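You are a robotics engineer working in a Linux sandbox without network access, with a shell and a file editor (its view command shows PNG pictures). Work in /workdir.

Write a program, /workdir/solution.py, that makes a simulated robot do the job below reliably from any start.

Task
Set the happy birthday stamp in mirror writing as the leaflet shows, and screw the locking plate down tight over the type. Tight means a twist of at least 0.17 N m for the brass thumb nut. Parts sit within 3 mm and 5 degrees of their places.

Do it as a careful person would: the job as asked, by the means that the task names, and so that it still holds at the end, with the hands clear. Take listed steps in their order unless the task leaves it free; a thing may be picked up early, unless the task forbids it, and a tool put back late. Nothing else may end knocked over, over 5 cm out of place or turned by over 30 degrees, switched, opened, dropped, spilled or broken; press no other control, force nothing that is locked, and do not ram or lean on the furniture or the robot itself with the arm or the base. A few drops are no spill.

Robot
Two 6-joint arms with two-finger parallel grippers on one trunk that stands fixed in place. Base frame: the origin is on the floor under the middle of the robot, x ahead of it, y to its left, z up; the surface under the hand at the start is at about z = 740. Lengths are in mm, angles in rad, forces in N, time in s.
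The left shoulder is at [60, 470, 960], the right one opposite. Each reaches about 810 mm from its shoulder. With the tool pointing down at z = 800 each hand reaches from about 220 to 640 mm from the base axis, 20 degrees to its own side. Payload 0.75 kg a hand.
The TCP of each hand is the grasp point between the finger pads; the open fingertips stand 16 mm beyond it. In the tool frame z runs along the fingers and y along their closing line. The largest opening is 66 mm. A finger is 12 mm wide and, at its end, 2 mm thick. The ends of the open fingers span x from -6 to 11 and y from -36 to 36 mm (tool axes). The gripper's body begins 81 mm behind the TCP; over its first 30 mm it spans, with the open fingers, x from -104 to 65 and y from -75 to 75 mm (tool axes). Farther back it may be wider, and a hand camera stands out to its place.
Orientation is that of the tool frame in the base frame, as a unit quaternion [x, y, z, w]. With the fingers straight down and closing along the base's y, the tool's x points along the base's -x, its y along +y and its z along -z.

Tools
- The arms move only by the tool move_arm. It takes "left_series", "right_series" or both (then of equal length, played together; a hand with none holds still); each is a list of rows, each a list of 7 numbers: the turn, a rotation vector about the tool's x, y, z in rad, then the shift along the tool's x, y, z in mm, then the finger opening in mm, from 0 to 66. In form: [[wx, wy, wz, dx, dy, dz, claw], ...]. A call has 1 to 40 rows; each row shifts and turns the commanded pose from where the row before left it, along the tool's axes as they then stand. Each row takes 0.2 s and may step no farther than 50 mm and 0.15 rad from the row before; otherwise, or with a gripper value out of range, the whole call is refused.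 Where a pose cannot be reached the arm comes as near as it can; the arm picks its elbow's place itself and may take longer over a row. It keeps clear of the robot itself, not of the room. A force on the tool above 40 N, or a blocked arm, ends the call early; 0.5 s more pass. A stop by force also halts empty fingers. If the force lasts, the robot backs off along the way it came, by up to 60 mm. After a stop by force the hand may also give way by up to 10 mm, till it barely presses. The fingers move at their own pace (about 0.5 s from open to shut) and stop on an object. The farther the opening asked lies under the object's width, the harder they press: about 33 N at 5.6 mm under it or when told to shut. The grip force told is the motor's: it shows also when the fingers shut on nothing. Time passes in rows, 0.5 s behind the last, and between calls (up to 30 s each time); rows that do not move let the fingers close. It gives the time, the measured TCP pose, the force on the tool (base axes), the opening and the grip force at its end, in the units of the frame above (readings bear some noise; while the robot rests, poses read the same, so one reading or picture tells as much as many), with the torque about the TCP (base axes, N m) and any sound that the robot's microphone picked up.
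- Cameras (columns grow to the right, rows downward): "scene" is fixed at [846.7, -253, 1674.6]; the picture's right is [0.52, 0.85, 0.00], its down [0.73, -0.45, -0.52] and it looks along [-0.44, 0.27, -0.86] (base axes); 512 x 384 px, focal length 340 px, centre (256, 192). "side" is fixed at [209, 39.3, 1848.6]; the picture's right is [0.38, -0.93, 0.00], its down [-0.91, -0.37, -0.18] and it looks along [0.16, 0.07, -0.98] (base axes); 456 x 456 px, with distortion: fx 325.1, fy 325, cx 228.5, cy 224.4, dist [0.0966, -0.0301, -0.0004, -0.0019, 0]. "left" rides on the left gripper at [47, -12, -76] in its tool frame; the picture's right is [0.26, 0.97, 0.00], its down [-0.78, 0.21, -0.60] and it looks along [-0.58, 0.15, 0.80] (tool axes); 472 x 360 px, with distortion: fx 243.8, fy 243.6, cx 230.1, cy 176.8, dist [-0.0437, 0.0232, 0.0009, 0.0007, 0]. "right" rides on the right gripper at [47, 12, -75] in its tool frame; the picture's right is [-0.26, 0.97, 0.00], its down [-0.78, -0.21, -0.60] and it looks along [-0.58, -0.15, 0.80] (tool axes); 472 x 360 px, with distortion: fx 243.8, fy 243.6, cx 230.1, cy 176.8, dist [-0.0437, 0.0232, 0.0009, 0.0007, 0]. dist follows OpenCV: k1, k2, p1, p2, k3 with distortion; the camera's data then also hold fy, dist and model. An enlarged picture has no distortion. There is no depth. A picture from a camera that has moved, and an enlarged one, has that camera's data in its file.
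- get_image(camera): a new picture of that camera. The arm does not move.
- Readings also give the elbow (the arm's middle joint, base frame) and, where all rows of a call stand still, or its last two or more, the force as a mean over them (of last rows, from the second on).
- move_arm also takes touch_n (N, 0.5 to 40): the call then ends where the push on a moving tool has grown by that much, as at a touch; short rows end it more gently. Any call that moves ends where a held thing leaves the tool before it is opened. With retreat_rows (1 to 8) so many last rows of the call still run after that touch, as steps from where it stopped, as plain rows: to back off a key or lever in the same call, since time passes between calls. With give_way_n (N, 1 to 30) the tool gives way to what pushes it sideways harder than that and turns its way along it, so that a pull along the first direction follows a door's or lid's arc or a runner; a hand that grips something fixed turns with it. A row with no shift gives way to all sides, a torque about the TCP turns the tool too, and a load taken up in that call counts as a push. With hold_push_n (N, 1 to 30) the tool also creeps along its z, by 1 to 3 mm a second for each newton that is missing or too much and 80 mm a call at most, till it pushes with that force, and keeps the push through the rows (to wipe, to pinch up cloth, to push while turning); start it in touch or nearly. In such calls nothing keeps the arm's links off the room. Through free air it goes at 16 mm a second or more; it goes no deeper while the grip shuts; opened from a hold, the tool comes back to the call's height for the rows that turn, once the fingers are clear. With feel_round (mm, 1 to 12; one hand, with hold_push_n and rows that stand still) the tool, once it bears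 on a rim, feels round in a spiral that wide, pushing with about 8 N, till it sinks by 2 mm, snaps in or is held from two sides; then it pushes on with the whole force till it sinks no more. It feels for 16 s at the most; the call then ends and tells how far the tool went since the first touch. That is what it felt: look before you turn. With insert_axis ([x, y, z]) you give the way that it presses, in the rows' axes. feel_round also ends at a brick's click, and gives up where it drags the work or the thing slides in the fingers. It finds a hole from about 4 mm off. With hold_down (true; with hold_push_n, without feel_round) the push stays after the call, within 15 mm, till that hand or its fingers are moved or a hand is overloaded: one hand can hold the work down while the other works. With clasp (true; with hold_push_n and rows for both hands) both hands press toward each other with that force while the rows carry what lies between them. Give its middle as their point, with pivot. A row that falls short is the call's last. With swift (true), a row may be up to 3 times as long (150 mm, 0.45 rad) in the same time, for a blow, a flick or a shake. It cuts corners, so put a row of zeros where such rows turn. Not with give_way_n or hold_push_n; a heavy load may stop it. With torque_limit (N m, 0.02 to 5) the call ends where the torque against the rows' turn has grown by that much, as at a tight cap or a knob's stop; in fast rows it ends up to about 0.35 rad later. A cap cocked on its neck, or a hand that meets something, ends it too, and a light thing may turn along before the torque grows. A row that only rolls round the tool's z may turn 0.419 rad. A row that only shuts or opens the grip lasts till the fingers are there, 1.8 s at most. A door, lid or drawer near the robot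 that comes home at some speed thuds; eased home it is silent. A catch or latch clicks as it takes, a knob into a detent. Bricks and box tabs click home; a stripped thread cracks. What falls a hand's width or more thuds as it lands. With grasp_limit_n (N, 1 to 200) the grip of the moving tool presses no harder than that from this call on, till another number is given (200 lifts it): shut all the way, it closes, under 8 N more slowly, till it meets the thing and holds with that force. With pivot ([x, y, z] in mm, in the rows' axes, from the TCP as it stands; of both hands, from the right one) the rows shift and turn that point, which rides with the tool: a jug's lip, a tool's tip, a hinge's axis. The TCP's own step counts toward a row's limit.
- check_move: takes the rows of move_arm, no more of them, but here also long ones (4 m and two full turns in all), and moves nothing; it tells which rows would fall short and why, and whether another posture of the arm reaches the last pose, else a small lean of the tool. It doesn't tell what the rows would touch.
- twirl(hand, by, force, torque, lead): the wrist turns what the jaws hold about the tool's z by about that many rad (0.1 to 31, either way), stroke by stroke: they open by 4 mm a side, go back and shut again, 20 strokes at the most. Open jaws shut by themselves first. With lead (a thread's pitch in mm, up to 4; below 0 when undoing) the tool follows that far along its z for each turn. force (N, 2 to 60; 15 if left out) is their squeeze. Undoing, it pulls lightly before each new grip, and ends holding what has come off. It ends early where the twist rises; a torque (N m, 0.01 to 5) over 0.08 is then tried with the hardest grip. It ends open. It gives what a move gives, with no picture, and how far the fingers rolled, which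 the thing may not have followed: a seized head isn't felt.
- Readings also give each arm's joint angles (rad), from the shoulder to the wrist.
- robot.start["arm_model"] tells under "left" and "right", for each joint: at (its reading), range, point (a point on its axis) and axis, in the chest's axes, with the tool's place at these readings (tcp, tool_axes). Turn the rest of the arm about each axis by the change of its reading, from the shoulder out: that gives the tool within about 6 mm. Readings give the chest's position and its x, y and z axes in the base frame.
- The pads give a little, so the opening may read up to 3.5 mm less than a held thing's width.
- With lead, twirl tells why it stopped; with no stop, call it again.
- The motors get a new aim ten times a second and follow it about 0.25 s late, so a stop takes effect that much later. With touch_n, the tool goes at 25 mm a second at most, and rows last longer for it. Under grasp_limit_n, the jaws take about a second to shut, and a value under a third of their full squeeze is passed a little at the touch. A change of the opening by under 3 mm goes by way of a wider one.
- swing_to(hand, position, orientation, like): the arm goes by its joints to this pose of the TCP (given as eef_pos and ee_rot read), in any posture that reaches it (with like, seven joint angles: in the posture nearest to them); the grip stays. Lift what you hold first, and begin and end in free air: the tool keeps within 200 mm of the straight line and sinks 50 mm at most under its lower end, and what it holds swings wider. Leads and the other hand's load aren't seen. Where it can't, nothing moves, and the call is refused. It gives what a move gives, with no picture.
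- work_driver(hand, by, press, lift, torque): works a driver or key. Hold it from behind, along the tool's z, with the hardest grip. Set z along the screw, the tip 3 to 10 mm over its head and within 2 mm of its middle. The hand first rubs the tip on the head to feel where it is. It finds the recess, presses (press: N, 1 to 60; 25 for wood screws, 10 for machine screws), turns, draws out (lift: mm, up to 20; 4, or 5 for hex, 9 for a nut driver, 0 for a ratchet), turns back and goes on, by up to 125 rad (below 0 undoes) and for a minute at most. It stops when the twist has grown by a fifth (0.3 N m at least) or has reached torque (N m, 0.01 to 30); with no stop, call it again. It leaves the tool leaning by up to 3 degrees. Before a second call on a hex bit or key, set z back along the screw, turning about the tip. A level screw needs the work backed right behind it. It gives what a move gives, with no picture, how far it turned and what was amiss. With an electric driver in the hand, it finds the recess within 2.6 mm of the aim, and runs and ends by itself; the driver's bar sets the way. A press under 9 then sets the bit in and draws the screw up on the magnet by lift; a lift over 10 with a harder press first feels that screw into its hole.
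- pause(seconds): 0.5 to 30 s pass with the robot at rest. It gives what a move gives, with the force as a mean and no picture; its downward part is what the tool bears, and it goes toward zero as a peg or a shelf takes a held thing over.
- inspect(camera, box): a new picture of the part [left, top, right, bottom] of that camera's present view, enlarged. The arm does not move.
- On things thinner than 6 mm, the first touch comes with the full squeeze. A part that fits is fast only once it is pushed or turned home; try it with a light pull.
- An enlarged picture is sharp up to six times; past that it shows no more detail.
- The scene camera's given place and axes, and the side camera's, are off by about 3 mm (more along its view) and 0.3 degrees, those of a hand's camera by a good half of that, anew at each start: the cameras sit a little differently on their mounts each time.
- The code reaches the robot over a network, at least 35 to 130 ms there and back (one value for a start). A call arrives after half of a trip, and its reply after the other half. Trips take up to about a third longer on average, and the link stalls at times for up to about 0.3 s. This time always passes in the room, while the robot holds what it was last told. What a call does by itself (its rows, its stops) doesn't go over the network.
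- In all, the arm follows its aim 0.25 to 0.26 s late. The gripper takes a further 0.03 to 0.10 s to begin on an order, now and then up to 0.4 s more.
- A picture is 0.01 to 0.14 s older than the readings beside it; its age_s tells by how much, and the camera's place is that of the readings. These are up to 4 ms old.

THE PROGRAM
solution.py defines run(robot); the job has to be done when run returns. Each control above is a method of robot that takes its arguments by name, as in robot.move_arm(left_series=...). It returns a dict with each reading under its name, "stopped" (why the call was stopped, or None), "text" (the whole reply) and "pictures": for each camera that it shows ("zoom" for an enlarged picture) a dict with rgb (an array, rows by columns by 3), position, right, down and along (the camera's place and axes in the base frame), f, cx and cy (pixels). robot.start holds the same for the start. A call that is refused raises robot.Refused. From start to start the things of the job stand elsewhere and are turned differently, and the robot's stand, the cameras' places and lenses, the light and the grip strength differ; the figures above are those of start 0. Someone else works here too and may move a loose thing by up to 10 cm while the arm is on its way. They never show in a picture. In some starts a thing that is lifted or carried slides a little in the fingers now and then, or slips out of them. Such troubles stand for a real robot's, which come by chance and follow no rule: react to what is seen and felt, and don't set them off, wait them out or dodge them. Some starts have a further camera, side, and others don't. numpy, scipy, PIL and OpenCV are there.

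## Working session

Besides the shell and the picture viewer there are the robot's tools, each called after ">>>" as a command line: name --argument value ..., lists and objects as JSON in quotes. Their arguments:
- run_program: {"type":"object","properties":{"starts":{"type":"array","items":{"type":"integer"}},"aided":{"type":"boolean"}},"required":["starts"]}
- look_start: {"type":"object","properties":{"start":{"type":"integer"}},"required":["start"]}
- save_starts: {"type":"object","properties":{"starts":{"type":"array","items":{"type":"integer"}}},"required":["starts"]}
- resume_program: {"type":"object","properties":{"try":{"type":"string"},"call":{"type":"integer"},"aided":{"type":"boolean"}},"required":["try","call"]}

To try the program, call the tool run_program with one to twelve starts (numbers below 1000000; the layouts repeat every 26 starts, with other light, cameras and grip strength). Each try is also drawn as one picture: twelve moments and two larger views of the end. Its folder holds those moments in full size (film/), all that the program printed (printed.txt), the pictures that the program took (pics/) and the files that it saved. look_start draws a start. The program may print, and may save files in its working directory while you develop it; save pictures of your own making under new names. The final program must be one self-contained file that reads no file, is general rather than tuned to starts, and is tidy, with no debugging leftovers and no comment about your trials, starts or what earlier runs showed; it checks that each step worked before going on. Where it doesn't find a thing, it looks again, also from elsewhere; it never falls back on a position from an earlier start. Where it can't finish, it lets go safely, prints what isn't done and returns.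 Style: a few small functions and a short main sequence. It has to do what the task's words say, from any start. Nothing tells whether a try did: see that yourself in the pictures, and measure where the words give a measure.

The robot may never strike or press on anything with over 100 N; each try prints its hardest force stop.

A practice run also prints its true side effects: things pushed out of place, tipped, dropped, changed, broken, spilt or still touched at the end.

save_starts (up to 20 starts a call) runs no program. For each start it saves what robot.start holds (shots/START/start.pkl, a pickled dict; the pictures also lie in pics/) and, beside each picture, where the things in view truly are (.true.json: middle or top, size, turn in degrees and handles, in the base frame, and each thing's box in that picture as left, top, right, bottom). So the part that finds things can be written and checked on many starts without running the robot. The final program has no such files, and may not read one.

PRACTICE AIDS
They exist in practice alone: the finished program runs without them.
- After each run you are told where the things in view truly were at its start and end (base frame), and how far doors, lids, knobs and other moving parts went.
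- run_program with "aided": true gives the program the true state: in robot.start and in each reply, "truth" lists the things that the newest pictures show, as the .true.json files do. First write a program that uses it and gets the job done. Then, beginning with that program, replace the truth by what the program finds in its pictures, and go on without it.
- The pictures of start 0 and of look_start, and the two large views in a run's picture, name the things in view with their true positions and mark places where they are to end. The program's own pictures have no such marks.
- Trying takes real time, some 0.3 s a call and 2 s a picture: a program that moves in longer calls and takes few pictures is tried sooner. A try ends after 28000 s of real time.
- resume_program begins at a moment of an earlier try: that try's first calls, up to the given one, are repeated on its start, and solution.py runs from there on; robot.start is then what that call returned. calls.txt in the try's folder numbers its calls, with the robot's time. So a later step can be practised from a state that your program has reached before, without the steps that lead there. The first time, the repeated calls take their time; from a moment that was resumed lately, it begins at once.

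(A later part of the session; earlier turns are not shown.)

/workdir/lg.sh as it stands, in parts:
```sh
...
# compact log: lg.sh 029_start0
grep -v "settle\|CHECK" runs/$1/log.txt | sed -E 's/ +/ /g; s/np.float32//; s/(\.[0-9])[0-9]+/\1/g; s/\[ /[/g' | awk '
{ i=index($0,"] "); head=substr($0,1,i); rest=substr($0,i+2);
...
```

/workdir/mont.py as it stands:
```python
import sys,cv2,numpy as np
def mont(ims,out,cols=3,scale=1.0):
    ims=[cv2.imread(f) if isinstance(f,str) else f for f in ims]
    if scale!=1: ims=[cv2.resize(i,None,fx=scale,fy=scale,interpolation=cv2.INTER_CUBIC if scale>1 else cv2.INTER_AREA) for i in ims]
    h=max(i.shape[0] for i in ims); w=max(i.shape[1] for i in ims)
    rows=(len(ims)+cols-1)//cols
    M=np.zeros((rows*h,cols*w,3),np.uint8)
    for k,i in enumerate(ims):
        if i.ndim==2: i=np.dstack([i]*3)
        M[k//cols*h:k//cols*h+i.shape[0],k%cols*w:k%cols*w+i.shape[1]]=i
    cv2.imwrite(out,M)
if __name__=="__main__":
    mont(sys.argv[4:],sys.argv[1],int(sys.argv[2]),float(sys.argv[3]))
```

```bash
cd /workdir && cat src/d_arm.py src/g_world.py
```

```text
# ---------------------------------------------------------------- the arms

JOINTS = [0, 1, 3, 4, 5, 6]
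LINKS = np.array([(0, 0, 0), (59.55, 0, 300), (0, 0, 300), (0, 0, 0), (0, 0, 0), (0, 0, 199.7)])
SAG = np.array([0, 4.1, 3, 12, 8, 0]) * 1e-5           # rad per mm of the hand's lever
STRAIGHTEST = 0.375                                    # the least elbow reading that the arm follows well
FRICTION = np.array([4.7, 11.6, 6.7, 1.3, 1.2, 6.5]) * 1e-3


def quaternion(pose):
    vector = untwist(pose)[3:]
    return [*map(float, vector * np.sinc(norm(vector) / 2 / np.pi) / 2), float(np.cos(norm(vector) / 2))]


class Arm:
    """One arm. Poses are true ones: `offset` and `mount` hold what calibration found."""

    def __init__(self, robot, name):
        model = robot.start["arm_model"][name]
        self.robot, self.name, self.side = robot, name, 1 if name == "right" else -1
        self.shoulder = np.add(model["point"][1], np.round(robot.start["chest position"]))
        self.limits = np.array(model["range"])[JOINTS].T
        self.offset, self.way, self.claw, self.parked = np.zeros(6), np.zeros(6), 66, False
        self.read(robot.start)
        self.aim, self.lens = self.joints, robot.start["pictures"][name]
        self.mount = self.nominal_mount = inv(self.pose) @ camera_pose(self.lens)
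        self.normal = np.tile(np.eye(2) * 2, (6, 1, 1))
        self.moment = 2 * np.c_[SAG * 300, FRICTION]

    def read(self, reply):
        self.joints = np.array(reply[self.name + "_joint angles"])[JOINTS]
        self.gap, self.pose = reply[self.name + "_finger_gap"], self.chain(self.joints + self.offset)[0]
        self.torque = -self.chain(self.joints)[0][:3, 2] @ reply[self.name + "_wrist_torque"]
        return reply

    def chain(self, joints):
        """The tool's pose, and each joint's axis and place."""
        turn, place, axes, places = np.eye(3), self.shoulder, [], []
        for angle, axis, link in zip(joints, (Z * self.side, Y, Y, Z * self.side, Y, Z * self.side), LINKS):
            axes.append(turn @ axis)
            places.append(place)
            turn = turn @ rot(axis * angle)
            place = place + turn @ link
        return frame(turn, place), np.array(axes), np.array(places)

    def solutions(self, poses):
        """The joint readings for many tool poses, and the room left: mm of reach, or centiradians of a joint."""
        wrist, upper = poses[:, :3, 3] - LINKS[5, 2] * poses[:, :3, 2] - self.shoulder, norm(LINKS[1])
        span, crook = norm(wrist, axis=1), np.arctan2(LINKS[1, 0], LINKS[1, 2])
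        reach = norm(upper * Z + rot(Y * (STRAIGHTEST + self.offset[2] - crook)) @ LINKS[2])
        waist, bend = np.arctan2(wrist[:, 1], wrist[:, 0]), np.arccos((np.minimum(span, reach) ** 2 - upper ** 2 - 9e4) / (600 * upper))
        lift = np.arccos(wrist[:, 2] / span) - np.arctan2(300 * np.sin(bend), upper + 300 * np.cos(bend))
        hand = Rotation.from_euler("ZY", np.c_[waist, lift + bend]).inv().as_matrix() @ poses[:, :3, :3]
        joints = np.c_[self.side * waist, lift - crook, bend + crook, self.side * np.arctan2(hand[:, 1, 2], hand[:, 0, 2]),
                       np.arccos(hand[:, 2, 2]), self.side * np.arctan2(hand[:, 2, 1], -hand[:, 2, 0])] - self.offset
        angles = np.c_[joints - self.limits[0], self.limits[1] - joints, 1.8 - abs(joints[:, 3]), joints[:, 4] - 0.25]
        return joints, np.c_[reach - span, span - 130, 100 * angles - 3].min(1)

    def solve(self, pose, margin=1):
        joints, room = self.solutions(pose[None])
        return joints[0] if room[0] > margin else None

    def drag(self, joints):
        """What pulls each joint off its aim: the hand's lever and the way it last turned."""
        pose, axes, places = self.chain(joints)
        return np.c_[np.cross(axes, apply(pose, -110 * Z) - places)[:, 2] / 300, self.way]

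    def gains(self):
        return np.linalg.solve(self.normal, self.moment[..., None])[..., 0]

    def play(self, aims, claw=None, **options):
        """Sends joint aims as rows, one row each unless it is too long."""
        self.claw, self.parked, rows = self.claw if claw is None else float(claw), False, []
        for start, end in zip([self.aim, *aims], aims):
            step = untwist(inv(self.chain(start)[0]) @ self.chain(end)[0])
            n = 1 + int(max(norm(step[:3]) / 48, norm(step[3:]) / (0.145 if any((end - start)[:5]) else 0.41)))
            rows += [[*(np.r_[step[3:], rot(-step[3:] * k / n) @ step[:3]] / n).round(7).tolist(), self.claw] for k in range(n)]
        self.aim = aims[-1]
        for i in range(0, len(rows), 40):
            reply = self.read(self.robot.move_arm(**{self.name + "_series": rows[i:i + 40]}, **options))
            if reply["stopped"]:
                say("stopped", reply["stopped"])
                self.resync()
                break
        return reply

    def follow(self, path, claw=None, pace=40):
        """Goes through joint readings, easing out, with aims that allow for sag and friction."""
        path = np.array([self.joints, *path])
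        fine = np.concatenate([np.linspace(a, b, 4, endpoint=False) for a, b in zip(path, path[1:])] + [path[-1:]])
        poses = [self.chain(joints)[0] for joints in fine]
        steps = np.array([untwist(inv(a) @ b) for a, b in zip(poses, poses[1:])])
        rows = np.r_[0, np.cumsum(np.maximum(norm(steps[:, :3], axis=1) / pace, norm(steps[:, 3:], axis=1) / 0.125))]
        ease = min(1, rows[-1]) * np.array([0.4, 0.1, 0])
        marks = np.r_[np.linspace(0, max(rows[-1] - 1, 0), int(np.ceil(rows[-1])))[1:], rows[-1] - ease]
        gains, anchor, aims = self.gains(), self.joints.copy(), []
        for joints in np.array([np.interp(marks, rows, column) for column in fine.T]).T:
            turning = abs(joints - anchor) > 0.002
            self.way[turning], anchor[turning] = np.sign(joints - anchor)[turning], joints[turning]
            if not aims:
                aims.append(self.joints + (self.drag(self.joints) * gains).sum(1))
            aims.append(joints + (self.drag(joints) * gains).sum(1))
        if self.play(aims, claw)["stopped"]:
            return
        if abs(self.joints - path[-1]).max() > (0.022 if pace >= 40 else 0.05):
            say("resync", pace, (self.joints - path[-1]) * 1e3)
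            self.resync()
            if pace >= 40:
                self.follow(path[-1:], pace=15)
        elif pace >= 40:
            drag = self.drag(self.joints) * (abs(path[-1] - path[-2]) > 0.01)[:, None]
            self.normal += drag[:, :, None] * drag[:, None]
            self.moment += drag * (self.aim - self.joints)[:, None]

    def straight(self, start, end):
        """Joint readings along the straight line between two tool poses, as far as it is in reach."""
        step = untwist(inv(start) @ end)
        n = 1 + int(max(norm(step[:3]) / 12, norm(step[3:]) / 0.1))
        joints, room = self.solutions(np.array([start @ twist(step * k / n) for k in range(1, n + 1)]))
        return list(joints[room > -8]) or [self.joints]

    def line(self, pose, claw=None, pace=15):
        self.follow(self.straight(self.pose, pose), claw, pace)

    def rates(self, point):
        """How a point on the tool shifts and turns with each joint."""
        _, axes, places = self.chain(self.joints + self.offset)
        return np.c_[np.cross(axes, point - places), axes].T

    def trim(self, point, step, turn=0.0, sink=0.0):
        """Joint changes that move a point on the tool sideways and turn it, by the wrist, and sink it, by the shoulder."""
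        rates, change = self.rates(point), np.zeros(6)
        change[1] = -sink / rates[2, 1]
        change[3:] = np.linalg.solve(rates[[0, 1, 5], 3:], np.r_[step[:2], turn] - rates[[0, 1, 5], 1] * change[1])
        return np.clip(change, -0.08, 0.08)

    def nudge(self, change, rows=1):
        """Turns joints by small amounts, against their friction, and leaves them all at ease so that none creeps on."""
        friction, way = self.gains()[:, 1], np.sign(change) * (abs(change) > 0.001)
        start, self.way = self.aim - self.way * friction, np.zeros(6)
        pushed = np.linspace(start, start + change, rows + 1)[1:] + way * friction
        return self.play([*pushed, pushed[-1], start + change])

    def relax(self, ease):
        """Stops pressing: the aims come to where the joints are, but for `ease`, by which they differ in free air."""
        self.way = np.zeros(6)
        return self.play([self.joints + ease])

    def wiggle_down(self, point, miss, turn, depth, radius, sway):
        """Moves a point on the tool by `miss`, then presses it `depth` deeper while the wrist circles for the opening."""
        start = self.aim + self.trim(point, miss, turn, -miss[2])
        start[1] += (1 - self.way[1]) * self.gains()[1, 1]
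        self.way[1], sink, aims = 1, self.trim(point, 0 * X, 0, depth), [(self.aim + start) / 2, start]
        for k in range(15):
            size, share = min(1, (k + 2) / 8, (14 - k) / 2), np.full(6, k / 14)
            share[1] = min(1, (k + 1) * 1.7 / depth)
            aims.append(start + sink * share + size * self.trim(point, rot(Z * k * 1.05) @ X * radius, sway * np.sin(k * 1.7)))
        return self.play(aims)

    def rolled(self):
        return self.aim[5] * self.side

    def roll(self, angle, step, claw, **options):
        """Sets the fingers, then turns the last joint alone to `angle`, counted clockwise from above."""
        change = (angle - self.rolled()) * self.side
        turns = np.linspace(0, change, 1 + int(np.ceil(abs(change) / step)))
        return self.play([self.aim + np.eye(6)[5] * turn for turn in turns], claw, **options)

    def resync(self):
        """Sets the commanded pose anew to where the arm is, as rows only tell its changes."""
        self.way = np.zeros(6)
        self.aim = self.joints + (self.drag(self.joints) * self.gains()).sum(1)
        pose, like = self.chain(self.aim)[0], np.insert(self.aim, 2, 0).tolist()
        with contextlib.suppress(self.robot.Refused):
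            self.read(self.robot.swing_to(hand=self.name, position=pose[:3, 3].tolist(), orientation=quaternion(pose), like=like))

    def grip(self, claw):
        self.play([self.aim] * 2, claw)

    def look(self, point, zoom):
        """An enlarged picture round a point, with the fingers masked."""
        camera = self.pose @ self.mount
        reply = self.robot.inspect(camera=self.name, box=zoom_box(self.lens, camera, point, zoom))
        view = View(reply["pictures"]["zoom"], camera)
        for side, part in itertools.product((1, -1), FINGER):
            view.hide(apply(self.pose, (part + Y * (self.gap / 2 + 0.3)) * [1, side, 1]))
        return view

    def vantage(self, point, distance, yaw=0.0, slant=0):
        """The steepest pose in reach, from `slant` degrees on, from which the camera sees a point above the fingers."""
        home = np.cross(Z, self.shoulder - point)
        for lean in rad(np.arange(slant, 70, 5)):
            turn = rot(home / norm(home) * lean) @ rot(Z * yaw) @ np.array([Y, X, -Z])
            pose = frame(turn, point) @ shift(0, 0, -distance) @ spin(-0.4 * X) @ inv(self.mount)
            if self.solve(pose, 8) is not None:
                return pose
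        return None

    def home(self):
        return frame(DOWN, self.shoulder + [200, -40 * self.side, 40])

    def go_home(self):
        """Parks the hand, which has to be high above the table."""
        self.follow([self.solve(self.home())], 66)
        self.parked = True


# ---------------------------------------------------------------- what lies where

class Thing:
    def __init__(self, shape, pose, name=None):
        self.shape, self.pose, self.name, self.score, self.tries = shape, pose, name, 0, 0

    def middle(self):
        return apply(self.pose, self.shape.middle)

    def corners(self):
        return apply(self.pose, self.shape.corners)


class Relief:
    """The height of what stands on the table, on a 1 mm grid: as it is, and widened by 2, 6 and 20 mm."""

    def __init__(self, solids):
        height = np.full((1600, 1100), TABLE, "i2")
        for corners in sorted(solids, key=lambda corners: corners[:, 2].max()):
            hull = cv2.convexHull(np.round((corners[:, :2] + [0, 800]) * 8).astype("i4"))
            cv2.fillConvexPoly(height, hull, round(corners[:, 2].max()), shift=3)
        self.maps = [cv2.dilate(height, np.ones((2 * margin + 1,) * 2)) for margin in (0, 2, 5, 20)]

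    def depth(self, points, margin):
        """How deep the deepest of the points is in it."""
        column, row = np.moveaxis(np.clip(points[..., :2] + [0.5, 800.5], 0, [1099, 1599]).astype(int), -1, 0)
        return (self.maps[margin][row, column] - points[..., 2]).max(-1)


class Bench:
    """All that is known of the work: loose `things`, parts `placed` in the holder, and `doubts`, where something may lie."""

    def __init__(self, robot):
        self.robot, self.arms = robot, [Arm(robot, name) for name in ("right", "left")]
        self.things, self.placed, self.doubts, self.failures = [], [], [], []
        self.load, self.stamp, self.known = None, HOLDER, 0
        self.holder = self.board = self.leaflet = self.battens = self.lost = self.origin = None

    def place(self, parts):
        self.placed, self.stamp = parts, stamp_with([part for part in parts if part.shape is not NUT])

    def count(self):
        """How many of the types and nuts are accounted for."""
        return min(sum(thing.shape is not PLATE for thing in self.things + self.placed), len(POCKETS) + len(STUDS))

    def ground(self, point):
        if (abs(apply(inv(self.holder), point)[:2]) < (127, 34)).all():
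            return BOARD + (NUT_SEAT if any(part.shape is PLATE for part in self.placed) else RIM)
        return BOARD if (abs(apply(inv(self.board), point)[:2]) < (160, 340)).all() else TABLE

    def relief(self, without=None):
        solids = [corners_of([(0, -700, 0), (190, 700, 850)]), apply(self.board, WORK_BOARD.corners)]
        solids += [apply(self.leaflet, corners_of([(x, -215, 0), (x + 9, 215, 0)])) for x in range(0, 297, 9)]
        solids += [apply(self.battens, corners_of([(x - 6, -44, -8), (x + 6, 44, 0)])) for x in (-90, 90)]
        for thing in [Thing(self.stamp, self.holder)] + [t for t in self.things if t is not without]:
            solids += list(thing.corners().reshape(-1, 8, 3))
        return Relief(solids)

    def park(self, but=None):
        for arm in self.arms:
            if arm is not but and not arm.parked:
                self.fly(arm, arm.home())
                arm.parked = True

    def travel(self, arm, pose, claw=None):
        """Takes a hand to a pose in free air; the other arm goes home first."""
        self.park(arm)
        self.fly(arm, pose, claw)

    def fly(self, arm, pose, claw=None):
        """Moves an arm by its joints, lifted over all that is in the way."""
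        relief, points, clearance = self.relief(), hand_points(np.array([22.0]), 22)[0], 18
        if self.load and self.load[0] is arm:
            shape = self.load[1].shape
            points = np.r_[points, apply(self.load[1].pose, np.r_[shape.points, shape.corners])]
            clearance = 35 if shape is PLATE else clearance
        end = arm.solutions(pose[None])[0][0]
        path = np.linspace(arm.joints, end, 2 + int(abs(end - arm.joints).max() / 0.08))
        for joints in path:
            for _ in range(4):
                hand = apply(arm.chain(joints + arm.offset)[0], points)
                lack = max(relief.depth(hand, 3) + clearance, BOARD + 45 - hand[:, 2].min())
                joints[1] -= max(lack, 0) / norm(hand[0, :2] - arm.shoulder[:2])
        arm.follow([*path, end], claw)

    def look_at(self, arm, point, zoom):
        """A hand's picture, in which the holder and what is in it block the sight."""
        view = arm.look(point, zoom)
        view.blocks = [(self.holder, self.stamp.boxes)]
        return view

    def update(self, thing, view, score, pose):
        score += view.focal / norm(pose[:3, 3] - view.pose[:3, 3]) / 10
        if thing.shape is TYPE:
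            sure, name, turned = read_glyph(view, pose)
            if sure > 0.62 and abs(turned[:3, 0] @ pose[:3, 0]) > 0.5:
                thing.name, thing.pose, thing.score = name, turned, score
                return
            if thing.name and pose[:3, 0] @ thing.pose[:3, 0] < 0:
                pose = pose @ spin(Z * np.pi)
        if score > thing.score:
            thing.pose, thing.score = pose, score

    def is_solid(self, view, shape, pose):
        """False for what only seems to lie on the holder: it is sunk in it, or the holder's edges show through it."""
        middle, (holder, boxes) = apply(pose, shape.middle), view.blocks[0]
        if self.ground(middle) <= BOARD:
            return True
        core = apply(inv(holder) @ pose, shape.middle + np.outer((-0.25, 0, 0.25), np.ptp(shape.corners, axis=0) * Z))
        if ((boxes[:, None, 0] - 3.5 < core) & (core < boxes[:, None, 1] + 3.5)).all(-1).any():
            return False
        k, pixels, along, _ = self.stamp.seen(view, holder)
        outline = cv2.convexHull(view.project(middle + 0.75 * (apply(pose, shape.corners) - middle)).astype("f4"))
        behind = [i for i, pixel in enumerate(pixels) if cv2.pointPolygonTest(outline, tuple(pixel), False) > 0]
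        return len(behind) < 3 or nearest_edges(view, pixels[behind], along[behind], 1.5, self.stamp.signed[k[behind]])[2].mean() < 0.4

    def enter(self, view, pixel, witness=None):
        """Enters the type or nut near a pixel, if there is one, and masks it. An unclear one needs a `witness` picture."""
        point = view.on_level(pixel, BOARD + 10)
        sight = view.pose[:3, 3] - point
        if apply(inv(self.board), point)[0] < -215 or sight[2] < 0.45 * norm(sight) or not view.clear(pixel[None])[0]:
            return False
        found = [(score, pose, shape) for score, pose, shape in identify(view, pixel, self.ground(point))[:6] if score > 0.25]
        if witness:
            found = [(*cross_check(shape, pose, view, witness, self.ground), shape) for _, pose, shape in found]
            say("  witness", *[f"{s:.2f} {'N' if h is NUT else 'T'}{np.degrees(np.arccos(p[2, 2])):.0f}" for s, p, h in found if s], point.round())
        found = [(score, pose, shape) for score, pose, shape in found if score > 0.3 and self.is_solid(view, shape, pose)]
        if not found:
            return False
        score, pose, shape = best(found)
        middle = apply(pose, shape.middle)
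        if any(norm(middle - apply(self.holder, part.middle())) < 12 for part in self.placed):
            return False
        clear = score > 0.42 and self.ground(middle) <= BOARD or shape is TYPE and read_glyph(view, pose)[0] > 0.62
        if witness or clear and not leans(pose):
            near = [t for t in self.things if t.shape is shape and norm((t.middle() - middle)[:2]) < 13]
            if not near:
                near = [Thing(shape, pose, "nut" if shape is NUT else None)]
                self.things += near
            self.update(near[0], view, score, pose)
        else:
            self.doubts.append(middle)
        view.cover(shape, pose, 1.2)
        return True

    def observe(self, view):
        """Enters the types and nuts that a picture shows beside the large things."""
        scale, tried = view.focal / norm(view.on_level(view.size / 2, BOARD) - view.pose[:3, 3]), []
        for _ in range(2):
            clear = view.open.copy()
            for shape, pose in [(self.stamp, self.holder), (LEAFLET, self.leaflet @ shift(12, 0, 0)), (PLATE, self.battens)]:
                view.hide(apply(pose, shape.corners * [1.03, 1.1 if shape is not LEAFLET else 1, 1]))
            spots = [spot for spot in view.spots(min(scale, 3))[:12] if all(norm(spot - other) > 3 * scale for other in tried)]
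            view.open, tried = clear, tried + spots
            if not sum(self.enter(view, spot) for spot in spots):
                break
        note("observe", view, [(t.shape, t.pose) for t in self.things])

    def view_from_above(self, point, distance, zoom, yaw=0.0, slant=0, aside=0):
        """A picture of a place by the nearer hand, or None if neither gets there."""
        for arm in sorted(self.arms, key=lambda arm: norm(arm.shoulder - point)):
            pose = arm.vantage(point - rot(Z * yaw) @ Y * aside * arm.side, distance, yaw, slant)
            if pose is not None:
                self.travel(arm, pose, None if self.load else 10 if aside else 66)
                return self.look_at(arm, point, zoom)
        return None

    def visit(self, point, yaw=0.0):
        view = self.view_from_above(point, 300, 2.4, yaw)
        if view:
            self.observe(view)

    def examine(self, points, yaw=0.0):
        """Looks from two sides for what lies at some places near each other."""
        views = [self.view_from_above(np.mean(points, 0), 230, 2.2, yaw, 0, aside) for aside in (0, 105)]
        if all(views):
            for view in views:
                view.blocks = []
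                holder = fit(self.stamp, view, self.holder, (2, 2, 1, 0.008, 0.008, 0.02), (4, 3, 2, 2))[1]
                view.blocks = [(holder, self.stamp.boxes)]
                for part in self.placed:
                    if part.shape is not PLATE:
                        view.cover(part.shape, holder @ part.pose, 0.5)
            for point in points:
                self.enter(views[0], views[0].project(point), views[1])
            for view in views:
                note("examine", view, [(t.shape, t.pose) for t in self.things])

    def comb(self, pose, height):
        """Looks for a part that lies on or against the holder or the plate."""
        for x in (-64, 64):
            places = itertools.product(range(x - 56, x + 57, 28), (-42, -14, 14, 42), [height])
            self.examine(apply(pose, list(places)), heading(pose) % np.pi - np.pi / 2)

    def clear_doubts(self):
        examined = []
        while self.doubts:
            point = self.doubts.pop()
            if all(norm((point - other)[:2]) > 18 for other in examined + [thing.middle() for thing in self.things]):
                examined.append(point)
                say("doubt", point.round())
                self.examine([point])

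    def look_round(self, done):
        """Looks at more and more places, from where a part was last seen outward, until `done()`."""
        lost = np.r_[self.lost[:2], BOARD + 15]
        tiles = sorted(self.tiles(), key=lambda tile: norm(tile - lost))
        looks = [(self.visit, point) for point in [lost] + tiles]
        looks.insert(1 if self.ground(lost) > BOARD else 6, (self.comb, self.holder, RIM + 5))
        looks.insert(8, (self.comb, self.battens, 10))
        for look, *place in looks + [(self.visit, tile + (45, 60, 0), 1.2) for tile in tiles]:
            self.clear_doubts()
            if done():
                return
            say("look round", look.__name__)
            look(*place)

    def locate(self, shape, guess, name):
        """Looks from several sides for the holder or the plate, which is no longer where it was."""
        for yaw, span in ((0, 40), (1.2, 180), (-1.2, 180)):
            view = self.view_from_above(np.r_[guess[:2, 3], BOARD + 15], 320, 1.2, yaw)
            if view:
                view.blocks, heights = (view.blocks, (8, 0, PLATE_SEAT, 44)) if shape is PLATE else ([], (0,))
                yaws = np.degrees(heading(guess)) + np.arange(-span, span, 2.5)
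                score, seen = best(anywhere(shape, view, np.r_[guess[:2, 3], BOARD + up], yaws, 130) for up in heights)
                note("locate", view, [(shape, seen)], score)
                say("locate", name, score, deg(seen))
                if score > 0.4:
                    return fit(shape, view, seen, (6, 6, 6, 0.05, 0.05, 0.05))[1]
        raise GaveUp(f"the {name} is not to be seen")

    def tiles(self):
        """Places that cover the table, in an order that is quick to go through."""
        return [apply(self.board, (x, side * y, 15)) for side in (-1, 1) for i, y in enumerate((410, 245, 80))
                for x in (-145, -25, 95, 215)[::(-1) ** i]]
```

```bash
cd /workdir && for s in 14 13 11 16; do echo "=== $s"; grep -n "twist\|nut \|stud\|stroke\|probe\|GAVEUP\|holder" runs/035_start$s/log.txt | sed -E 's/ +/ /g' | tail -32 | cut -c1-170; done
```

```text
=== 14
485:[199 t1208 c585] nut 0.50 [-111.37 0.52 25.09 0.34 -0.63 -0.17] [-0.15 0.09 18.87]
487:[199 t1219 c588] stroke 0.13 23.70 0.03
488:[199 t1222 c590] holder 0.42 [-0.09 2.74 0.51 -0.06 0.28 0.24]
489:[200 t1222 c590] nut 0.50 [-110.89 0.21 23.07 0.42 -0.83 -0.24] [ 0.04 0.08 20.38]
491:[200 t1227 c593] stroke -2.26 23.60 0.03
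493:[200 t1234 c597] holder 0.54 [ 0.85 0.88 -0.56 0.17 0.31 -1.15]
495:[200 t1240 c600] stud right 23.80 2.31 120
496:[200 t1242 c602] holder 0.44 [ 0.12 -1.9 0.34 -0.09 -0.12 0.2 ]
498:[200 t1246 c604] stud left 23.10 -2.29 360
499:[200 t1247 c606] holder 0.51 [0.28 2.2 0.15 0.12 0.02 0.02]
500:[201 t1247 c606] nut 0.52 [111.05 -0.91 22.62 -0.22 0.86 -0.02] [ 2.46 1.88 16.94]
502:[201 t1252 c610] holder 0.49 [-0.36 0.12 0.18 0.15 -0.03 -0.06]
503:[202 t1252 c610] nut 0.51 [111.12 -1.1 22.96 0.15 0.64 0.06] [ 0.12 1.12 17.79]
505:[202 t1258 c614] twist right 0 23.30 23.50 0.18 -0.12 True
506:[202 t1259 c616] holder 0.39 [-0.15 -2.24 0.21 0.1 0.26 -0.06]
507:[203 t1259 c616] nut 0.55 [-110.49 -0.05 24.06 0.4 -0.77 0.06] [-0.02 -0.13 18.28]
508:[203 t1267 c619] twist left 0 24.10 24.10 1.29 0.16 False
509:[203 t1269 c621] holder 0.43 [-0.21 0.83 0.07 0.08 0.04 -1.43]
510:[204 t1269 c621] nut 0.57 [-111.08 -0.32 24.09 0.71 -0.39 1.43] [ 0.01 -0.15 20.42]
511:[204 t1277 c624] twist left 1 23.50 23.20 1.30 0.22 False
512:[204 t1279 c626] holder 0.42 [-0.83 0.39 -0.52 0.08 -0.01 -0.21]
513:[205 t1279 c626] nut 0.55 [-110.86 -0.5 23.99 0.54 -0.51 0.21] [ 0.33 -0.76 21.03]
514:[205 t1288 c629] twist left 2 23.60 23.60 1.30 0.24 False
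515:[205 t1289 c631] holder 0.42 [ 0.76 0.67 0.37 0. -0.02 -1.01]
516:[206 t1289 c631] nut 0.51 [-111.42 -1.08 22.44 0.62 -0.54 1.01] [ 0.12 -1.91 23.34]
519:[206 t1297 c637] holder 0.43 [-0.66 0.31 -0.32 0.19 0.08 0.29]
520:[207 t1297 c637] nut 0.61 [-110.91 -0.82 22.96 0.7 -0.31 -0.28] [-2.74 0.97 25.75]
523:[207 t1304 c643] holder 0.44 [ 0.68 0.07 0.03 -0.12 -0.33 0.27]
524:[208 t1304 c643] nut 0.56 [-111.67 0.06 23.27 0.4 -0.44 -0.27] [-0.73 0.99 27.36]
527:[208 t1312 c649] holder 0.44 [ 0.04 0.27 -0.06 -0.16 -0.53 0.09]
528:[209 t1312 c649] nut 0.59 [-111.67 0.55 23.99 0.61 -0.68 -0.08] [-1.51 1.36 25.9 ]
531:[209 t1319 c654] GAVEUP a nut is not to be seen on its stud
=== 13
486:[206 t1230 c604] stroke 2.75 23.80 0.04
487:[206 t1233 c606] holder 0.40 [-0.18 -0.15 0.56 -0.27 0.18 0.25]
488:[207 t1233 c606] nut 0.64 [-110.51 1.14 25.39 0.52 -0.83 -0.25] [ 0.49 -1.54 18.1 ]
489:[207 t1249 c608] stroke 2.75 23.50 0.11
490:[207 t1253 c610] holder 0.49 [-0.11 -0.93 0.26 -0.04 0.25 -1.37]
491:[208 t1253 c610] nut 0.63 [-110.92 -0.38 23.92 0.61 -0.76 1.37] [-0.17 0.98 19.87]
493:[208 t1265 c613] stroke 0.35 23.40 -0.03
495:[208 t1272 c617] holder 0.59 [ 2.18 1.96 -0.08 -0.05 0.23 0.13]
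497:[208 t1277 c619] stud right 23.60 2.42 120
498:[208 t1282 c621] holder 0.46 [-1.34 -0.63 -0.06 -0.14 -0.39 -0.32]
501:[208 t1288 c624] stud left 23.80 -2.24 360
502:[208 t1290 c626] holder 0.52 [ 1.32 2.66 -0.36 0.13 0.33 -0.61]
503:[209 t1290 c626] nut 0.58 [111.14 -1.17 22.61 0.4 0.36 0.61] [-0.06 1.44 19.63]
505:[209 t1295 c630] twist right 0 23.70 23.60 0.11 -0.19 True
506:[209 t1296 c632] holder 0.48 [-2.3 -2.89 -0.08 0.18 0.31 -0.08]
507:[210 t1296 c632] nut 0.60 [-110.4 -0.34 24.36 0.86 -0.77 0.09] [ 1.17 -0.66 16.95]
510:[210 t1304 c638] holder 0.52 [-0.07 -0.23 0.01 0.06 0.43 -0.04]
511:[211 t1304 c638] nut 0.65 [-110.4 -0.58 24.09 0.82 -0.72 0.05] [-1.95 0.75 25.53]
514:[211 t1312 c644] holder 0.48 [ 0.37 0.4 -0.01 -0.06 0.32 0.4 ]
515:[212 t1312 c644] nut 0.60 [-110.63 0.29 24.68 0.75 -0.72 -0.39] [-0.23 -0.58 25.52]
518:[212 t1319 c649] holder 0.48 [-0.02 -0.33 -0.13 -0.08 0.18 -0.16]
519:[213 t1319 c649] nut 0.61 [-110.63 0.53 25.04 0.68 -0.74 0.17] [ 0.69 0.23 19.44]
520:[213 t1326 c652] twist left 0 23.50 23.50 1.30 0.16 False
521:[213 t1328 c654] holder 0.49 [-0.33 -0.68 0.19 -0.06 -0.05 -0.91]
522:[214 t1328 c654] nut 0.60 [-110.98 -0.73 23.34 0.67 -0.43 0.91] [-0.45 0.97 22.9 ]
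525:[214 t1336 c660] holder 0.51 [ 0.05 0.44 -0.14 0.09 0.28 0.19]
526:[215 t1336 c660] nut 0.60 [-110.66 -0.99 23.14 0.52 -0.31 -0.19] [ 1.04 -0.61 24.65]
529:[215 t1342 c665] holder 0.50 [-0.96 0.98 -0.2 0.14 0.08 0.21]
530:[216 t1342 c665] nut 0.60 [-110.77 -0.55 23.64 0.84 -0.49 -0.2 ] [-1.19 -0.75 22.65]
533:[216 t1350 c671] holder 0.50 [ 0.95 -1.03 0.14 0.09 0.27 -0.23]
534:[217 t1350 c671] nut 0.61 [-110.68 -0.78 23.37 0.67 -0.57 0.23] [ 0.35 -0.23 24.74]
537:[217 t1358 c676] GAVEUP a nut is not to be seen on its stud
=== 11
476:[202 t1195 c607] nut 0.53 [-111.13 1.37 29.95 -0.27 0.22 -0.63] [-0.24 0.04 22.3 ]
478:[202 t1201 c612] holder 0.44 [ 0.35 -0.63 -0.09 -0.36 -0.05 -0.16]
479:[203 t1201 c612] nut 0.50 [-111.22 1.25 29.34 0.3 -0.44 0.16] [ 0.04 1.37 17.8 ]
480:[203 t1208 c614] stroke 2.75 23.30 0.07
481:[203 t1212 c616] holder 0.43 [-1.22 0.99 0.4 -0.14 0.12 0.12]
482:[204 t1212 c616] nut 0.55 [-111.15 1.31 28.89 0.19 -0.32 -0.12] [-1.27 -1.98 18.84]
483:[204 t1217 c618] stroke 2.75 23.40 0.09
484:[204 t1221 c620] holder 0.44 [-1.8 0.08 0.33 -0.15 -0.02 -0.4 ]
485:[205 t1221 c620] nut 0.55 [-111.11 1.26 27.36 0.69 -0.09 0.4 ] [ 0.21 -1.67 19.52]
486:[205 t1229 c622] stroke 2.75 23.90 0.07
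487:[205 t1233 c624] holder 0.45 [-0.23 -0.4 0.1 -0.24 -0.08 -0.28]
488:[206 t1233 c624] nut 0.55 [-111.05 1.09 26.27 0.61 -0.45 0.28] [-0.46 0.07 20.52]
489:[206 t1241 c626] stroke 2.75 23.60 0.03
490:[206 t1244 c628] holder 0.46 [-0.17 -2.12 -0.12 -0.33 -0.03 -0.31]
491:[207 t1244 c628] nut 0.57 [-111.12 1.02 25.4 0.78 -0.52 0.31] [-2.26 1.01 21.51]
492:[207 t1259 c630] stroke 2.75 23.50 0.08
493:[207 t1263 c632] holder 0.42 [-0.99 3.2 0.18 0.16 0.25 0.55]
494:[208 t1263 c632] nut 0.54 [-110.53 0.46 24.16 0.78 -0.69 -0.55] [ 0.68 -1.89 20.58]
496:[208 t1277 c635] stroke 1.36 23.30 -0.04
498:[208 t1284 c639] holder 0.57 [ 2. 2.76 -0.42 -0.01 0.21 -1.43]
500:[208 t1288 c641] stud right 23.60 2.49 120
501:[208 t1295 c643] holder 0.43 [-1.48 -4.13 0.26 -0.14 -0.31 -0.05]
503:[208 t1300 c646] stud left 24.30 -2.22 360
504:[208 t1302 c648] holder 0.47 [ 2.47 3.72 0.08 0.04 -0.03 -0.34]
505:[209 t1302 c648] nut 0.48 [110.72 -0.22 22.7 -0.08 0.09 0.34] [ 1.53 1.92 16.43]
508:[209 t1309 c654] holder 0.57 [ 0.58 0.1 -0.36 0.12 -0.05 0.34]
509:[210 t1309 c654] nut 0.49 [111.25 -0.71 22.41 -0.28 0.01 -0.34] [-1.11 -0.19 16.79]
511:[210 t1315 c659] holder 0.54 [-0.87 -0.44 -0.12 0.23 -0.18 0.08]
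512:[211 t1315 c659] nut 0.52 [111.24 -0.65 22.63 -0.22 0.31 -0.08] [ 0.05 3.22 16.96]
514:[211 t1321 c664] holder 0.54 [ 0.77 0.41 0.07 0.15 -0.19 -0.13]
515:[212 t1321 c664] nut 0.51 [111.01 -0.95 23.25 0.01 0.73 0.13] [-0.02 1.39 15.18]
517:[212 t1326 c667] GAVEUP a nut is not to be seen on its stud
=== 16
462:[193 t1233 c574] stroke 2.75 23.50 0.05
463:[193 t1237 c576] holder 0.58 [ 0.64 -1.14 -0.09 0.02 -0.12 0.27]
464:[194 t1237 c576] nut 0.62 [-111.03 0.25 26.81 0.78 -0.77 -0.26] [ 0.16 1.34 19.59]
465:[194 t1243 c578] stroke 2.75 23.60 0.02
466:[194 t1247 c580] holder 0.58 [ 0.81 0.27 0.3 -0.11 -0.11 0.01]
467:[195 t1247 c580] nut 0.60 [-111.06 0.13 26.16 0.6 -0.39 0. ] [ 0.46 0. 20.46]
468:[195 t1254 c582] stroke 2.75 23.40 0.05
469:[195 t1258 c584] holder 0.60 [-0.97 0.33 0.48 0.01 -0.08 -0.36]
470:[196 t1258 c584] nut 0.61 [-111.03 -0.29 24.94 0.67 -0.42 0.37] [ 0.56 -0.12 21.2 ]
471:[196 t1273 c586] stroke 2.75 23.60 0.05
472:[196 t1277 c588] holder 0.51 [ 0.96 -1.11 0.03 -0.01 -0.19 -0.79]
473:[197 t1277 c588] nut 0.63 [-111.24 -0.62 24.14 0.93 -0.56 0.79] [ 0.67 0.33 19.96]
475:[197 t1289 c591] stroke 0.55 23.90 0.04
477:[197 t1296 c595] holder 0.50 [ 0.33 1.1 -1.06 -0.03 0.6 -0.23]
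479:[197 t1300 c597] stud right 23.30 2.35 120
480:[197 t1306 c599] holder 0.58 [ 0.67 -2.15 0.02 -0. -0.22 -0.08]
483:[197 t1312 c602] stud left 24.10 -2.39 360
484:[197 t1314 c604] holder 0.39 [ 0.17 3.52 -0.32 -0.12 0.2 -0.49]
485:[198 t1314 c604] nut 0.57 [111.02 -0.95 22.04 -0.12 0.6 0.49] [ 0.72 1.89 18.22]
487:[198 t1322 c608] twist right 0 23.70 22.90 0.89 -0.12 True
488:[198 t1323 c610] holder 0.51 [ 0.02 -6.37 0.1 -0.08 -0.2 -1.24]
489:[199 t1323 c610] nut 0.66 [-111.31 -0.36 24.09 0.7 -0.81 1.23] [ 0.53 0.23 21.28]
490:[199 t1331 c613] twist left 0 23.90 23.90 1.30 0.14 False
491:[199 t1333 c615] holder 0.56 [ 0.59 0.56 -0.1 -0.27 -0.51 0.22]
492:[200 t1333 c615] nut 0.64 [-111.34 0.46 24.01 0.88 -0.48 -0.21] [-0.91 -0.97 22.24]
495:[200 t1340 c621] holder 0.56 [ 0.04 0.7 0.1 -0.3 -0.44 0.15]
496:[201 t1340 c621] nut 0.60 [-111.44 0.42 24.04 0.15 -0.67 -0.15] [ 0.12 -0.39 25.99]
499:[201 t1348 c627] holder 0.55 [-0.06 -0.25 0.17 -0.18 -0.35 -0.02]
500:[202 t1348 c627] nut 0.69 [-111.4 0.23 24.01 0.66 -0.77 0.03] [-1.03 -0.52 26.37]
503:[202 t1356 c633] holder 0.54 [-0.34 0.18 -0.17 -0.26 -0.26 -0.15]
504:[203 t1356 c633] nut 0.67 [-111.38 0.24 24.36 0.63 -0.7 0.15] [-1.59 -0.78 26.68]
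507:[203 t1364 c638] GAVEUP a nut is not to be seen on its stud
```

```bash
cd /workdir && for s in 8 4 7 9; do echo "=== $s"; grep -n "twist\|stud \|probe\|GAVEUP" runs/035_start$s/log.txt | sed -E 's/ +/ /g' | tail -32 | cut -c1-170; done; echo; echo == 2;  grep -n "twist\|stud \|probe\|GAVEUP" runs/035_start2/log.txt | sed -E 's/ +/ /g' | cut -c1-170; sed -n 515,531p runs/035_start14/log.txt;  sed -n 505,517p runs/035_start11/log.txt
```

```text
=== 8
718:[293 t1956 c845] stud right 23.60 2.07 120
721:[293 t1968 c850] stud left 23.70 -2.65 360
725:[294 t1977 c856] twist right 0 23.60 23.60 0.43 -0.15 True
732:[296 t1993 c866] twist left 0 23.60 23.60 1.30 0.12 False
735:[297 t2004 c871] twist left 1 23.70 23.60 1.30 0.17 False
738:[298 t2014 c876] twist left 2 23.30 23.40 1.30 0.20 False
742:[299 t2025 c882] twist left 3 23.70 23.20 0.93 -0.18 True
746:[300 t2032 c888] twist right 0 23.30 23.20 0.05 -0.15 True
750:[301 t2040 c894] twist left 0 23.40 23.60 0.21 -0.13 True
754:[302 t2048 c900] twist right 0 23.30 23.60 0.45 -0.18 True
758:[303 t2056 c906] twist left 0 23.60 23.40 0.36 -0.17 True
761:[304 t2068 c917] probe right [25, 28, 30, 30, 26, 26, 24]
764:[305 t2079 c928] probe left [27, 26, 27, 26, 29, 29, 32]
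=== 4
589:[234 t1567 c724] stud right 23.40 -2.55 1
594:[234 t1588 c734] stud right 23.20 2.16 120
597:[234 t1598 c739] stud left 23.80 -2.37 360
606:[237 t1621 c754] twist right 0 23.30 23.30 1.29 0.19 False
610:[238 t1630 c760] twist right 1 23.80 23.20 0.45 -0.13 True
614:[239 t1638 c766] twist left 0 23.70 23.70 0.46 -0.12 True
618:[240 t1645 c772] twist right 0 23.70 23.90 0.06 -0.14 True
622:[241 t1651 c778] twist left 0 23.30 23.50 0.11 -0.14 True
626:[242 t1661 c784] twist right 0 23.60 23.50 0.82 -0.15 True
630:[243 t1667 c790] twist left 0 23.60 23.20 0.12 -0.11 True
634:[244 t1674 c796] twist right 0 23.60 23.30 0.07 -0.12 True
638:[245 t1682 c802] twist left 0 23.70 23.80 0.50 -0.06 True
645:[247 t1696 c812] twist right 0 23.50 21.50 0.62 -0.08 True
649:[248 t1703 c818] twist left 0 23.40 23.40 0.12 -0.14 True
656:[250 t1715 c828] twist right 0 23.60 23.80 0.05 -0.15 True
660:[251 t1722 c834] twist left 0 23.40 23.40 0.10 -0.11 True
664:[252 t1728 c840] twist right 0 23.60 23.70 0.05 -0.13 True
667:[253 t1739 c851] probe right [29, 31, 25, 27, 22, 24, 18]
670:[254 t1751 c862] probe left [13, 25, 22, 25, 25, 24, 29]
=== 7
473:[194 t1244 c588] stud right 23.10 2.57 120
476:[194 t1251 c592] stud left 23.80 -2.21 360
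483:[196 t1265 c602] twist right 0 23.80 23.40 0.24 -0.16 True
486:[197 t1274 c607] twist left 0 23.40 23.40 1.31 0.22 False
493:[199 t1290 c617] twist left 1 23.30 23.30 1.30 0.18 False
496:[200 t1301 c622] twist left 2 23.70 23.50 1.30 0.23 False
500:[201 t1309 c628] twist left 3 23.40 23.40 0.10 -0.18 True
504:[202 t1316 c634] twist right 0 23.90 23.50 0.27 -0.14 True
508:[203 t1323 c640] twist left 0 23.20 23.30 0.20 -0.16 True
512:[204 t1331 c646] twist right 0 23.70 23.30 0.30 -0.19 True
516:[205 t1338 c652] twist left 0 23.30 23.80 0.24 -0.10 True
519:[206 t1351 c663] probe right [24, 19, 20, 16, 17, 23, 23]
522:[207 t1363 c674] probe left [22, 27, 19, 20, 14, 24, 13]
=== 9
470:[193 t1210 c568] stud right 23.50 2.33 360
473:[193 t1220 c573] stud left 23.50 -2.37 120
476:[194 t1228 c578] twist right 0 23.50 23.50 1.31 0.05 False
479:[195 t1236 c583] twist right 1 23.60 23.60 1.30 0.08 False
482:[196 t1245 c588] twist right 2 23.80 23.80 1.30 0.09 False
485:[197 t1254 c593] twist right 3 23.60 23.60 1.30 0.13 False
488:[198 t1264 c598] twist right 4 23.80 23.80 1.30 0.14 False
492:[199 t1273 c604] twist right 5 23.50 23.90 1.00 -0.15 True
496:[200 t1282 c610] twist left 0 23.50 23.40 0.76 -0.16 True
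500:[201 t1290 c616] twist right 0 23.80 23.60 0.10 -0.22 True
507:[203 t1302 c627] twist left 0 23.80 23.60 0.02 -0.18 True
511:[204 t1309 c633] twist right 0 23.60 23.40 0.10 -0.22 True
515:[205 t1316 c639] twist left 0 23.50 23.80 0.03 -0.20 True
518:[206 t1327 c650] probe right [21, 23, 26, 23, 32, 34, 32]
521:[207 t1338 c661] probe left [33, 33, 28, 29, 28, 23, 19]

== 2
499:[204 t1263 c626] stud right 23.80 2.43 120
502:[204 t1268 c630] stud left 23.60 -2.16 360
511:[207 t1290 c644] twist right 0 23.80 23.30 1.28 0.13 False
518:[209 t1306 c655] twist right 1 24.40 23.60 1.00 -0.17 True
533:[213 t1336 c678] twist left 0 23.80 23.80 1.30 0.05 False
540:[215 t1352 c688] twist left 1 23.60 23.70 1.30 0.08 False
543:[216 t1362 c693] twist left 2 23.70 23.70 1.31 0.12 False
546:[217 t1371 c698] twist left 3 23.70 23.70 1.30 0.12 False
549:[218 t1381 c703] twist left 4 23.80 23.90 1.30 0.19 False
552:[219 t1391 c708] twist left 5 24.00 22.10 1.30 0.11 False
560:[221 t1409 c720] twist left 6 23.70 23.80 0.82 -0.11 True
564:[222 t1419 c726] twist right 0 23.70 21.10 0.89 -0.13 True
567:[223 t1430 c731] twist left 0 23.40 8.30 1.30 0.03 False
571:[224 t1439 c737] twist left 1 23.50 20.50 0.69 -0.19 True
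582:[227 t1459 c754] twist right 0 23.50 23.60 0.27 -0.11 True
589:[229 t1476 c765] twist left 0 24.00 23.60 1.22 0.18 False
592:[230 t1486 c770] twist left 1 23.60 21.80 1.29 0.14 False
596:[231 t1495 c776] twist left 2 23.50 22.30 0.43 -0.14 True
599:[232 t1505 c781] twist right 0 23.70 24.00 1.31 0.14 False
602:[233 t1516 c786] twist right 1 24.00 24.40 1.30 0.13 False
605:[234 t1527 c791] twist right 2 23.10 23.50 1.30 0.14 False
608:[235 t1538 c796] twist right 3 23.50 24.00 1.30 0.18 False
612:[236 t1549 c802] twist right 4 23.50 19.50 0.92 -0.06 True
620:[238 t1568 c814] twist left 0 23.90 21.90 1.28 0.05 False
627:[240 t1582 c824] twist left 1 23.90 23.70 0.79 -0.13 True
634:[242 t1598 c835] twist right 0 23.40 22.60 0.74 -0.13 True
638:[243 t1607 c841] twist left 0 23.60 22.40 0.44 -0.15 True
644:[245 t1622 c850] twist right 0 23.60 24.00 1.32 0.28 False
648:[246 t1633 c856] twist right 1 24.00 24.00 1.14 -0.12 True
655:[248 t1650 c867] twist left 0 24.00 23.70 1.26 0.15 False
659:[249 t1660 c873] twist left 1 23.60 21.40 0.72 -0.14 True
666:[251 t1676 c884] twist right 0 23.80 20.70 0.86 -0.12 True
674:[253 t1690 c896] twist left 0 23.50 23.50 0.09 -0.14 True
681:[255 t1704 c907] twist right 0 23.70 23.60 0.28 -0.17 True
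685:[256 t1712 c913] twist left 0 23.70 22.20 0.45 -0.17 True
686:[256 t1712 c913] GAVEUP the nuts are not sure to be tight
[205 t1289 c631]   holder 0.42 [ 0.76  0.67  0.37  0.   -0.02 -1.01]
[206 t1289 c631]   nut 0.51 [-111.42   -1.08   22.44    0.62   -0.54    1.01] [ 0.12 -1.91 23.34]
[206 t1294 c634]   settle [-3.9   0.07 -7.24]
[206 t1296 c635]   settle [-4.49  0.07 -6.99]
[206 t1297 c637]   holder 0.43 [-0.66  0.31 -0.32  0.19  0.08  0.29]
[207 t1297 c637]   nut 0.61 [-110.91   -0.82   22.96    0.7    -0.31   -0.28] [-2.74  0.97 25.75]
[207 t1302 c640]   settle [-3.75  0.82 -6.2 ]
[207 t1304 c641]   settle [-3.39  1.03 -8.16]
[207 t1304 c643]   holder 0.44 [ 0.68  0.07  0.03 -0.12 -0.33  0.27]
[208 t1304 c643]   nut 0.56 [-111.67    0.06   23.27    0.4    -0.44   -0.27] [-0.73  0.99 27.36]
[208 t1310 c646]   settle [-3.11  1.25 -6.97]
[208 t1311 c647]   settle [-3.64  1.19 -7.56]
[208 t1312 c649]   holder 0.44 [ 0.04  0.27 -0.06 -0.16 -0.53  0.09]
[209 t1312 c649]   nut 0.59 [-111.67    0.55   23.99    0.61   -0.68   -0.08] [-1.51  1.36 25.9 ]
[209 t1317 c652]   settle [-3.99  1.98 -8.31]
[209 t1318 c653]   settle [-3.35  1.93 -6.93]
[209 t1319 c654] GAVEUP a nut is not to be seen on its stud
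[209 t1302 c648]   nut 0.48 [110.72  -0.22  22.7   -0.08   0.09   0.34] [ 1.53  1.92 16.43]
[209 t1307 c651]   settle [1.87 1.65 2.32]
[209 t1308 c652]   settle [1.63 1.95 2.86]
[209 t1309 c654]   holder 0.57 [ 0.58  0.1  -0.36  0.12 -0.05  0.34]
[210 t1309 c654]   nut 0.49 [111.25  -0.71  22.41  -0.28   0.01  -0.34] [-1.11 -0.19 16.79]
[210 t1314 c657]   settle [-1.18 -1.55 -1.3 ]
[210 t1315 c659]   holder 0.54 [-0.87 -0.44 -0.12  0.23 -0.18  0.08]
[211 t1315 c659]   nut 0.52 [111.24  -0.65  22.63  -0.22   0.31  -0.08] [ 0.05  3.22 16.96]
[211 t1320 c662]   settle [0.7  3.25 1.01]
[211 t1321 c664]   holder 0.54 [ 0.77  0.41  0.07  0.15 -0.19 -0.13]
[212 t1321 c664]   nut 0.51 [111.01  -0.95  23.25   0.01   0.73   0.13] [-0.02  1.39 15.18]
[212 t1326 c667]   settle [ 0.67 -0.45  0.04]
[212 t1326 c667] GAVEUP a nut is not to be seen on its stud
```

```bash
cd /workdir && ls runs/035_start14 runs/035_start14/film && tail -32 runs/035_start14/calls.txt | cut -c1-260 && cat sh.py
```

```text
runs/035_start14:
calls.txt
data.pkl
film
film.png
log.txt
pics
points.pkl
printed.txt
solution.py

runs/035_start14/film:
00_0s.png
01_79s.png
02_116s.png
03_171s.png
04_227s.png
05_320s.png
06_399s.png
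07_553s.png
08_689s.png
09_963s.png
10_1139s.png
11_1334s.png
629 1287.6 s move_arm
630 1289.2 s move_arm
631 1289.3 s inspect
632 1291.6 s move_arm
633 1293.0 s move_arm
634 1294.5 s move_arm
635 1295.9 s move_arm
636 1296.7 s move_arm
637 1296.7 s inspect
638 1299.0 s move_arm
639 1300.4 s move_arm
640 1302.0 s move_arm
641 1303.5 s move_arm
642 1304.2 s move_arm
643 1304.3 s inspect
644 1306.7 s move_arm
645 1308.0 s move_arm
646 1309.6 s move_arm
647 1311.0 s move_arm
648 1311.8 s move_arm
649 1311.8 s inspect
650 1314.1 s move_arm
651 1315.5 s move_arm
652 1317.0 s move_arm
653 1318.4 s move_arm
654 1319.2 s move_arm
655 1320.3 s move_arm
656 1321.5 s move_arm
657 1323.3 s move_arm
658 1325.1 s move_arm
659 1329.2 s move_arm
660 1333.9 s move_arm
import sys,glob; sys.path.insert(0,'/workdir')
from solution import *
from mont import mont
L=pickle.load(open('runs/'+sys.argv[1]+'/data.pkl','rb'))
ims=[]
for i in sys.argv[2:]:
    l=L[int(i)]; im=draw(full(l[1]),[(shp(n),p) for n,p in l[2]],1); cv2.putText(im,f'{i} {l[0]}',(4,16),0,.55,(0,0,255),2); ims.append(im)
mont(ims,'v/a.png',3 if len(ims)<7 else 4,1.3 if len(ims)<7 else 1)
```

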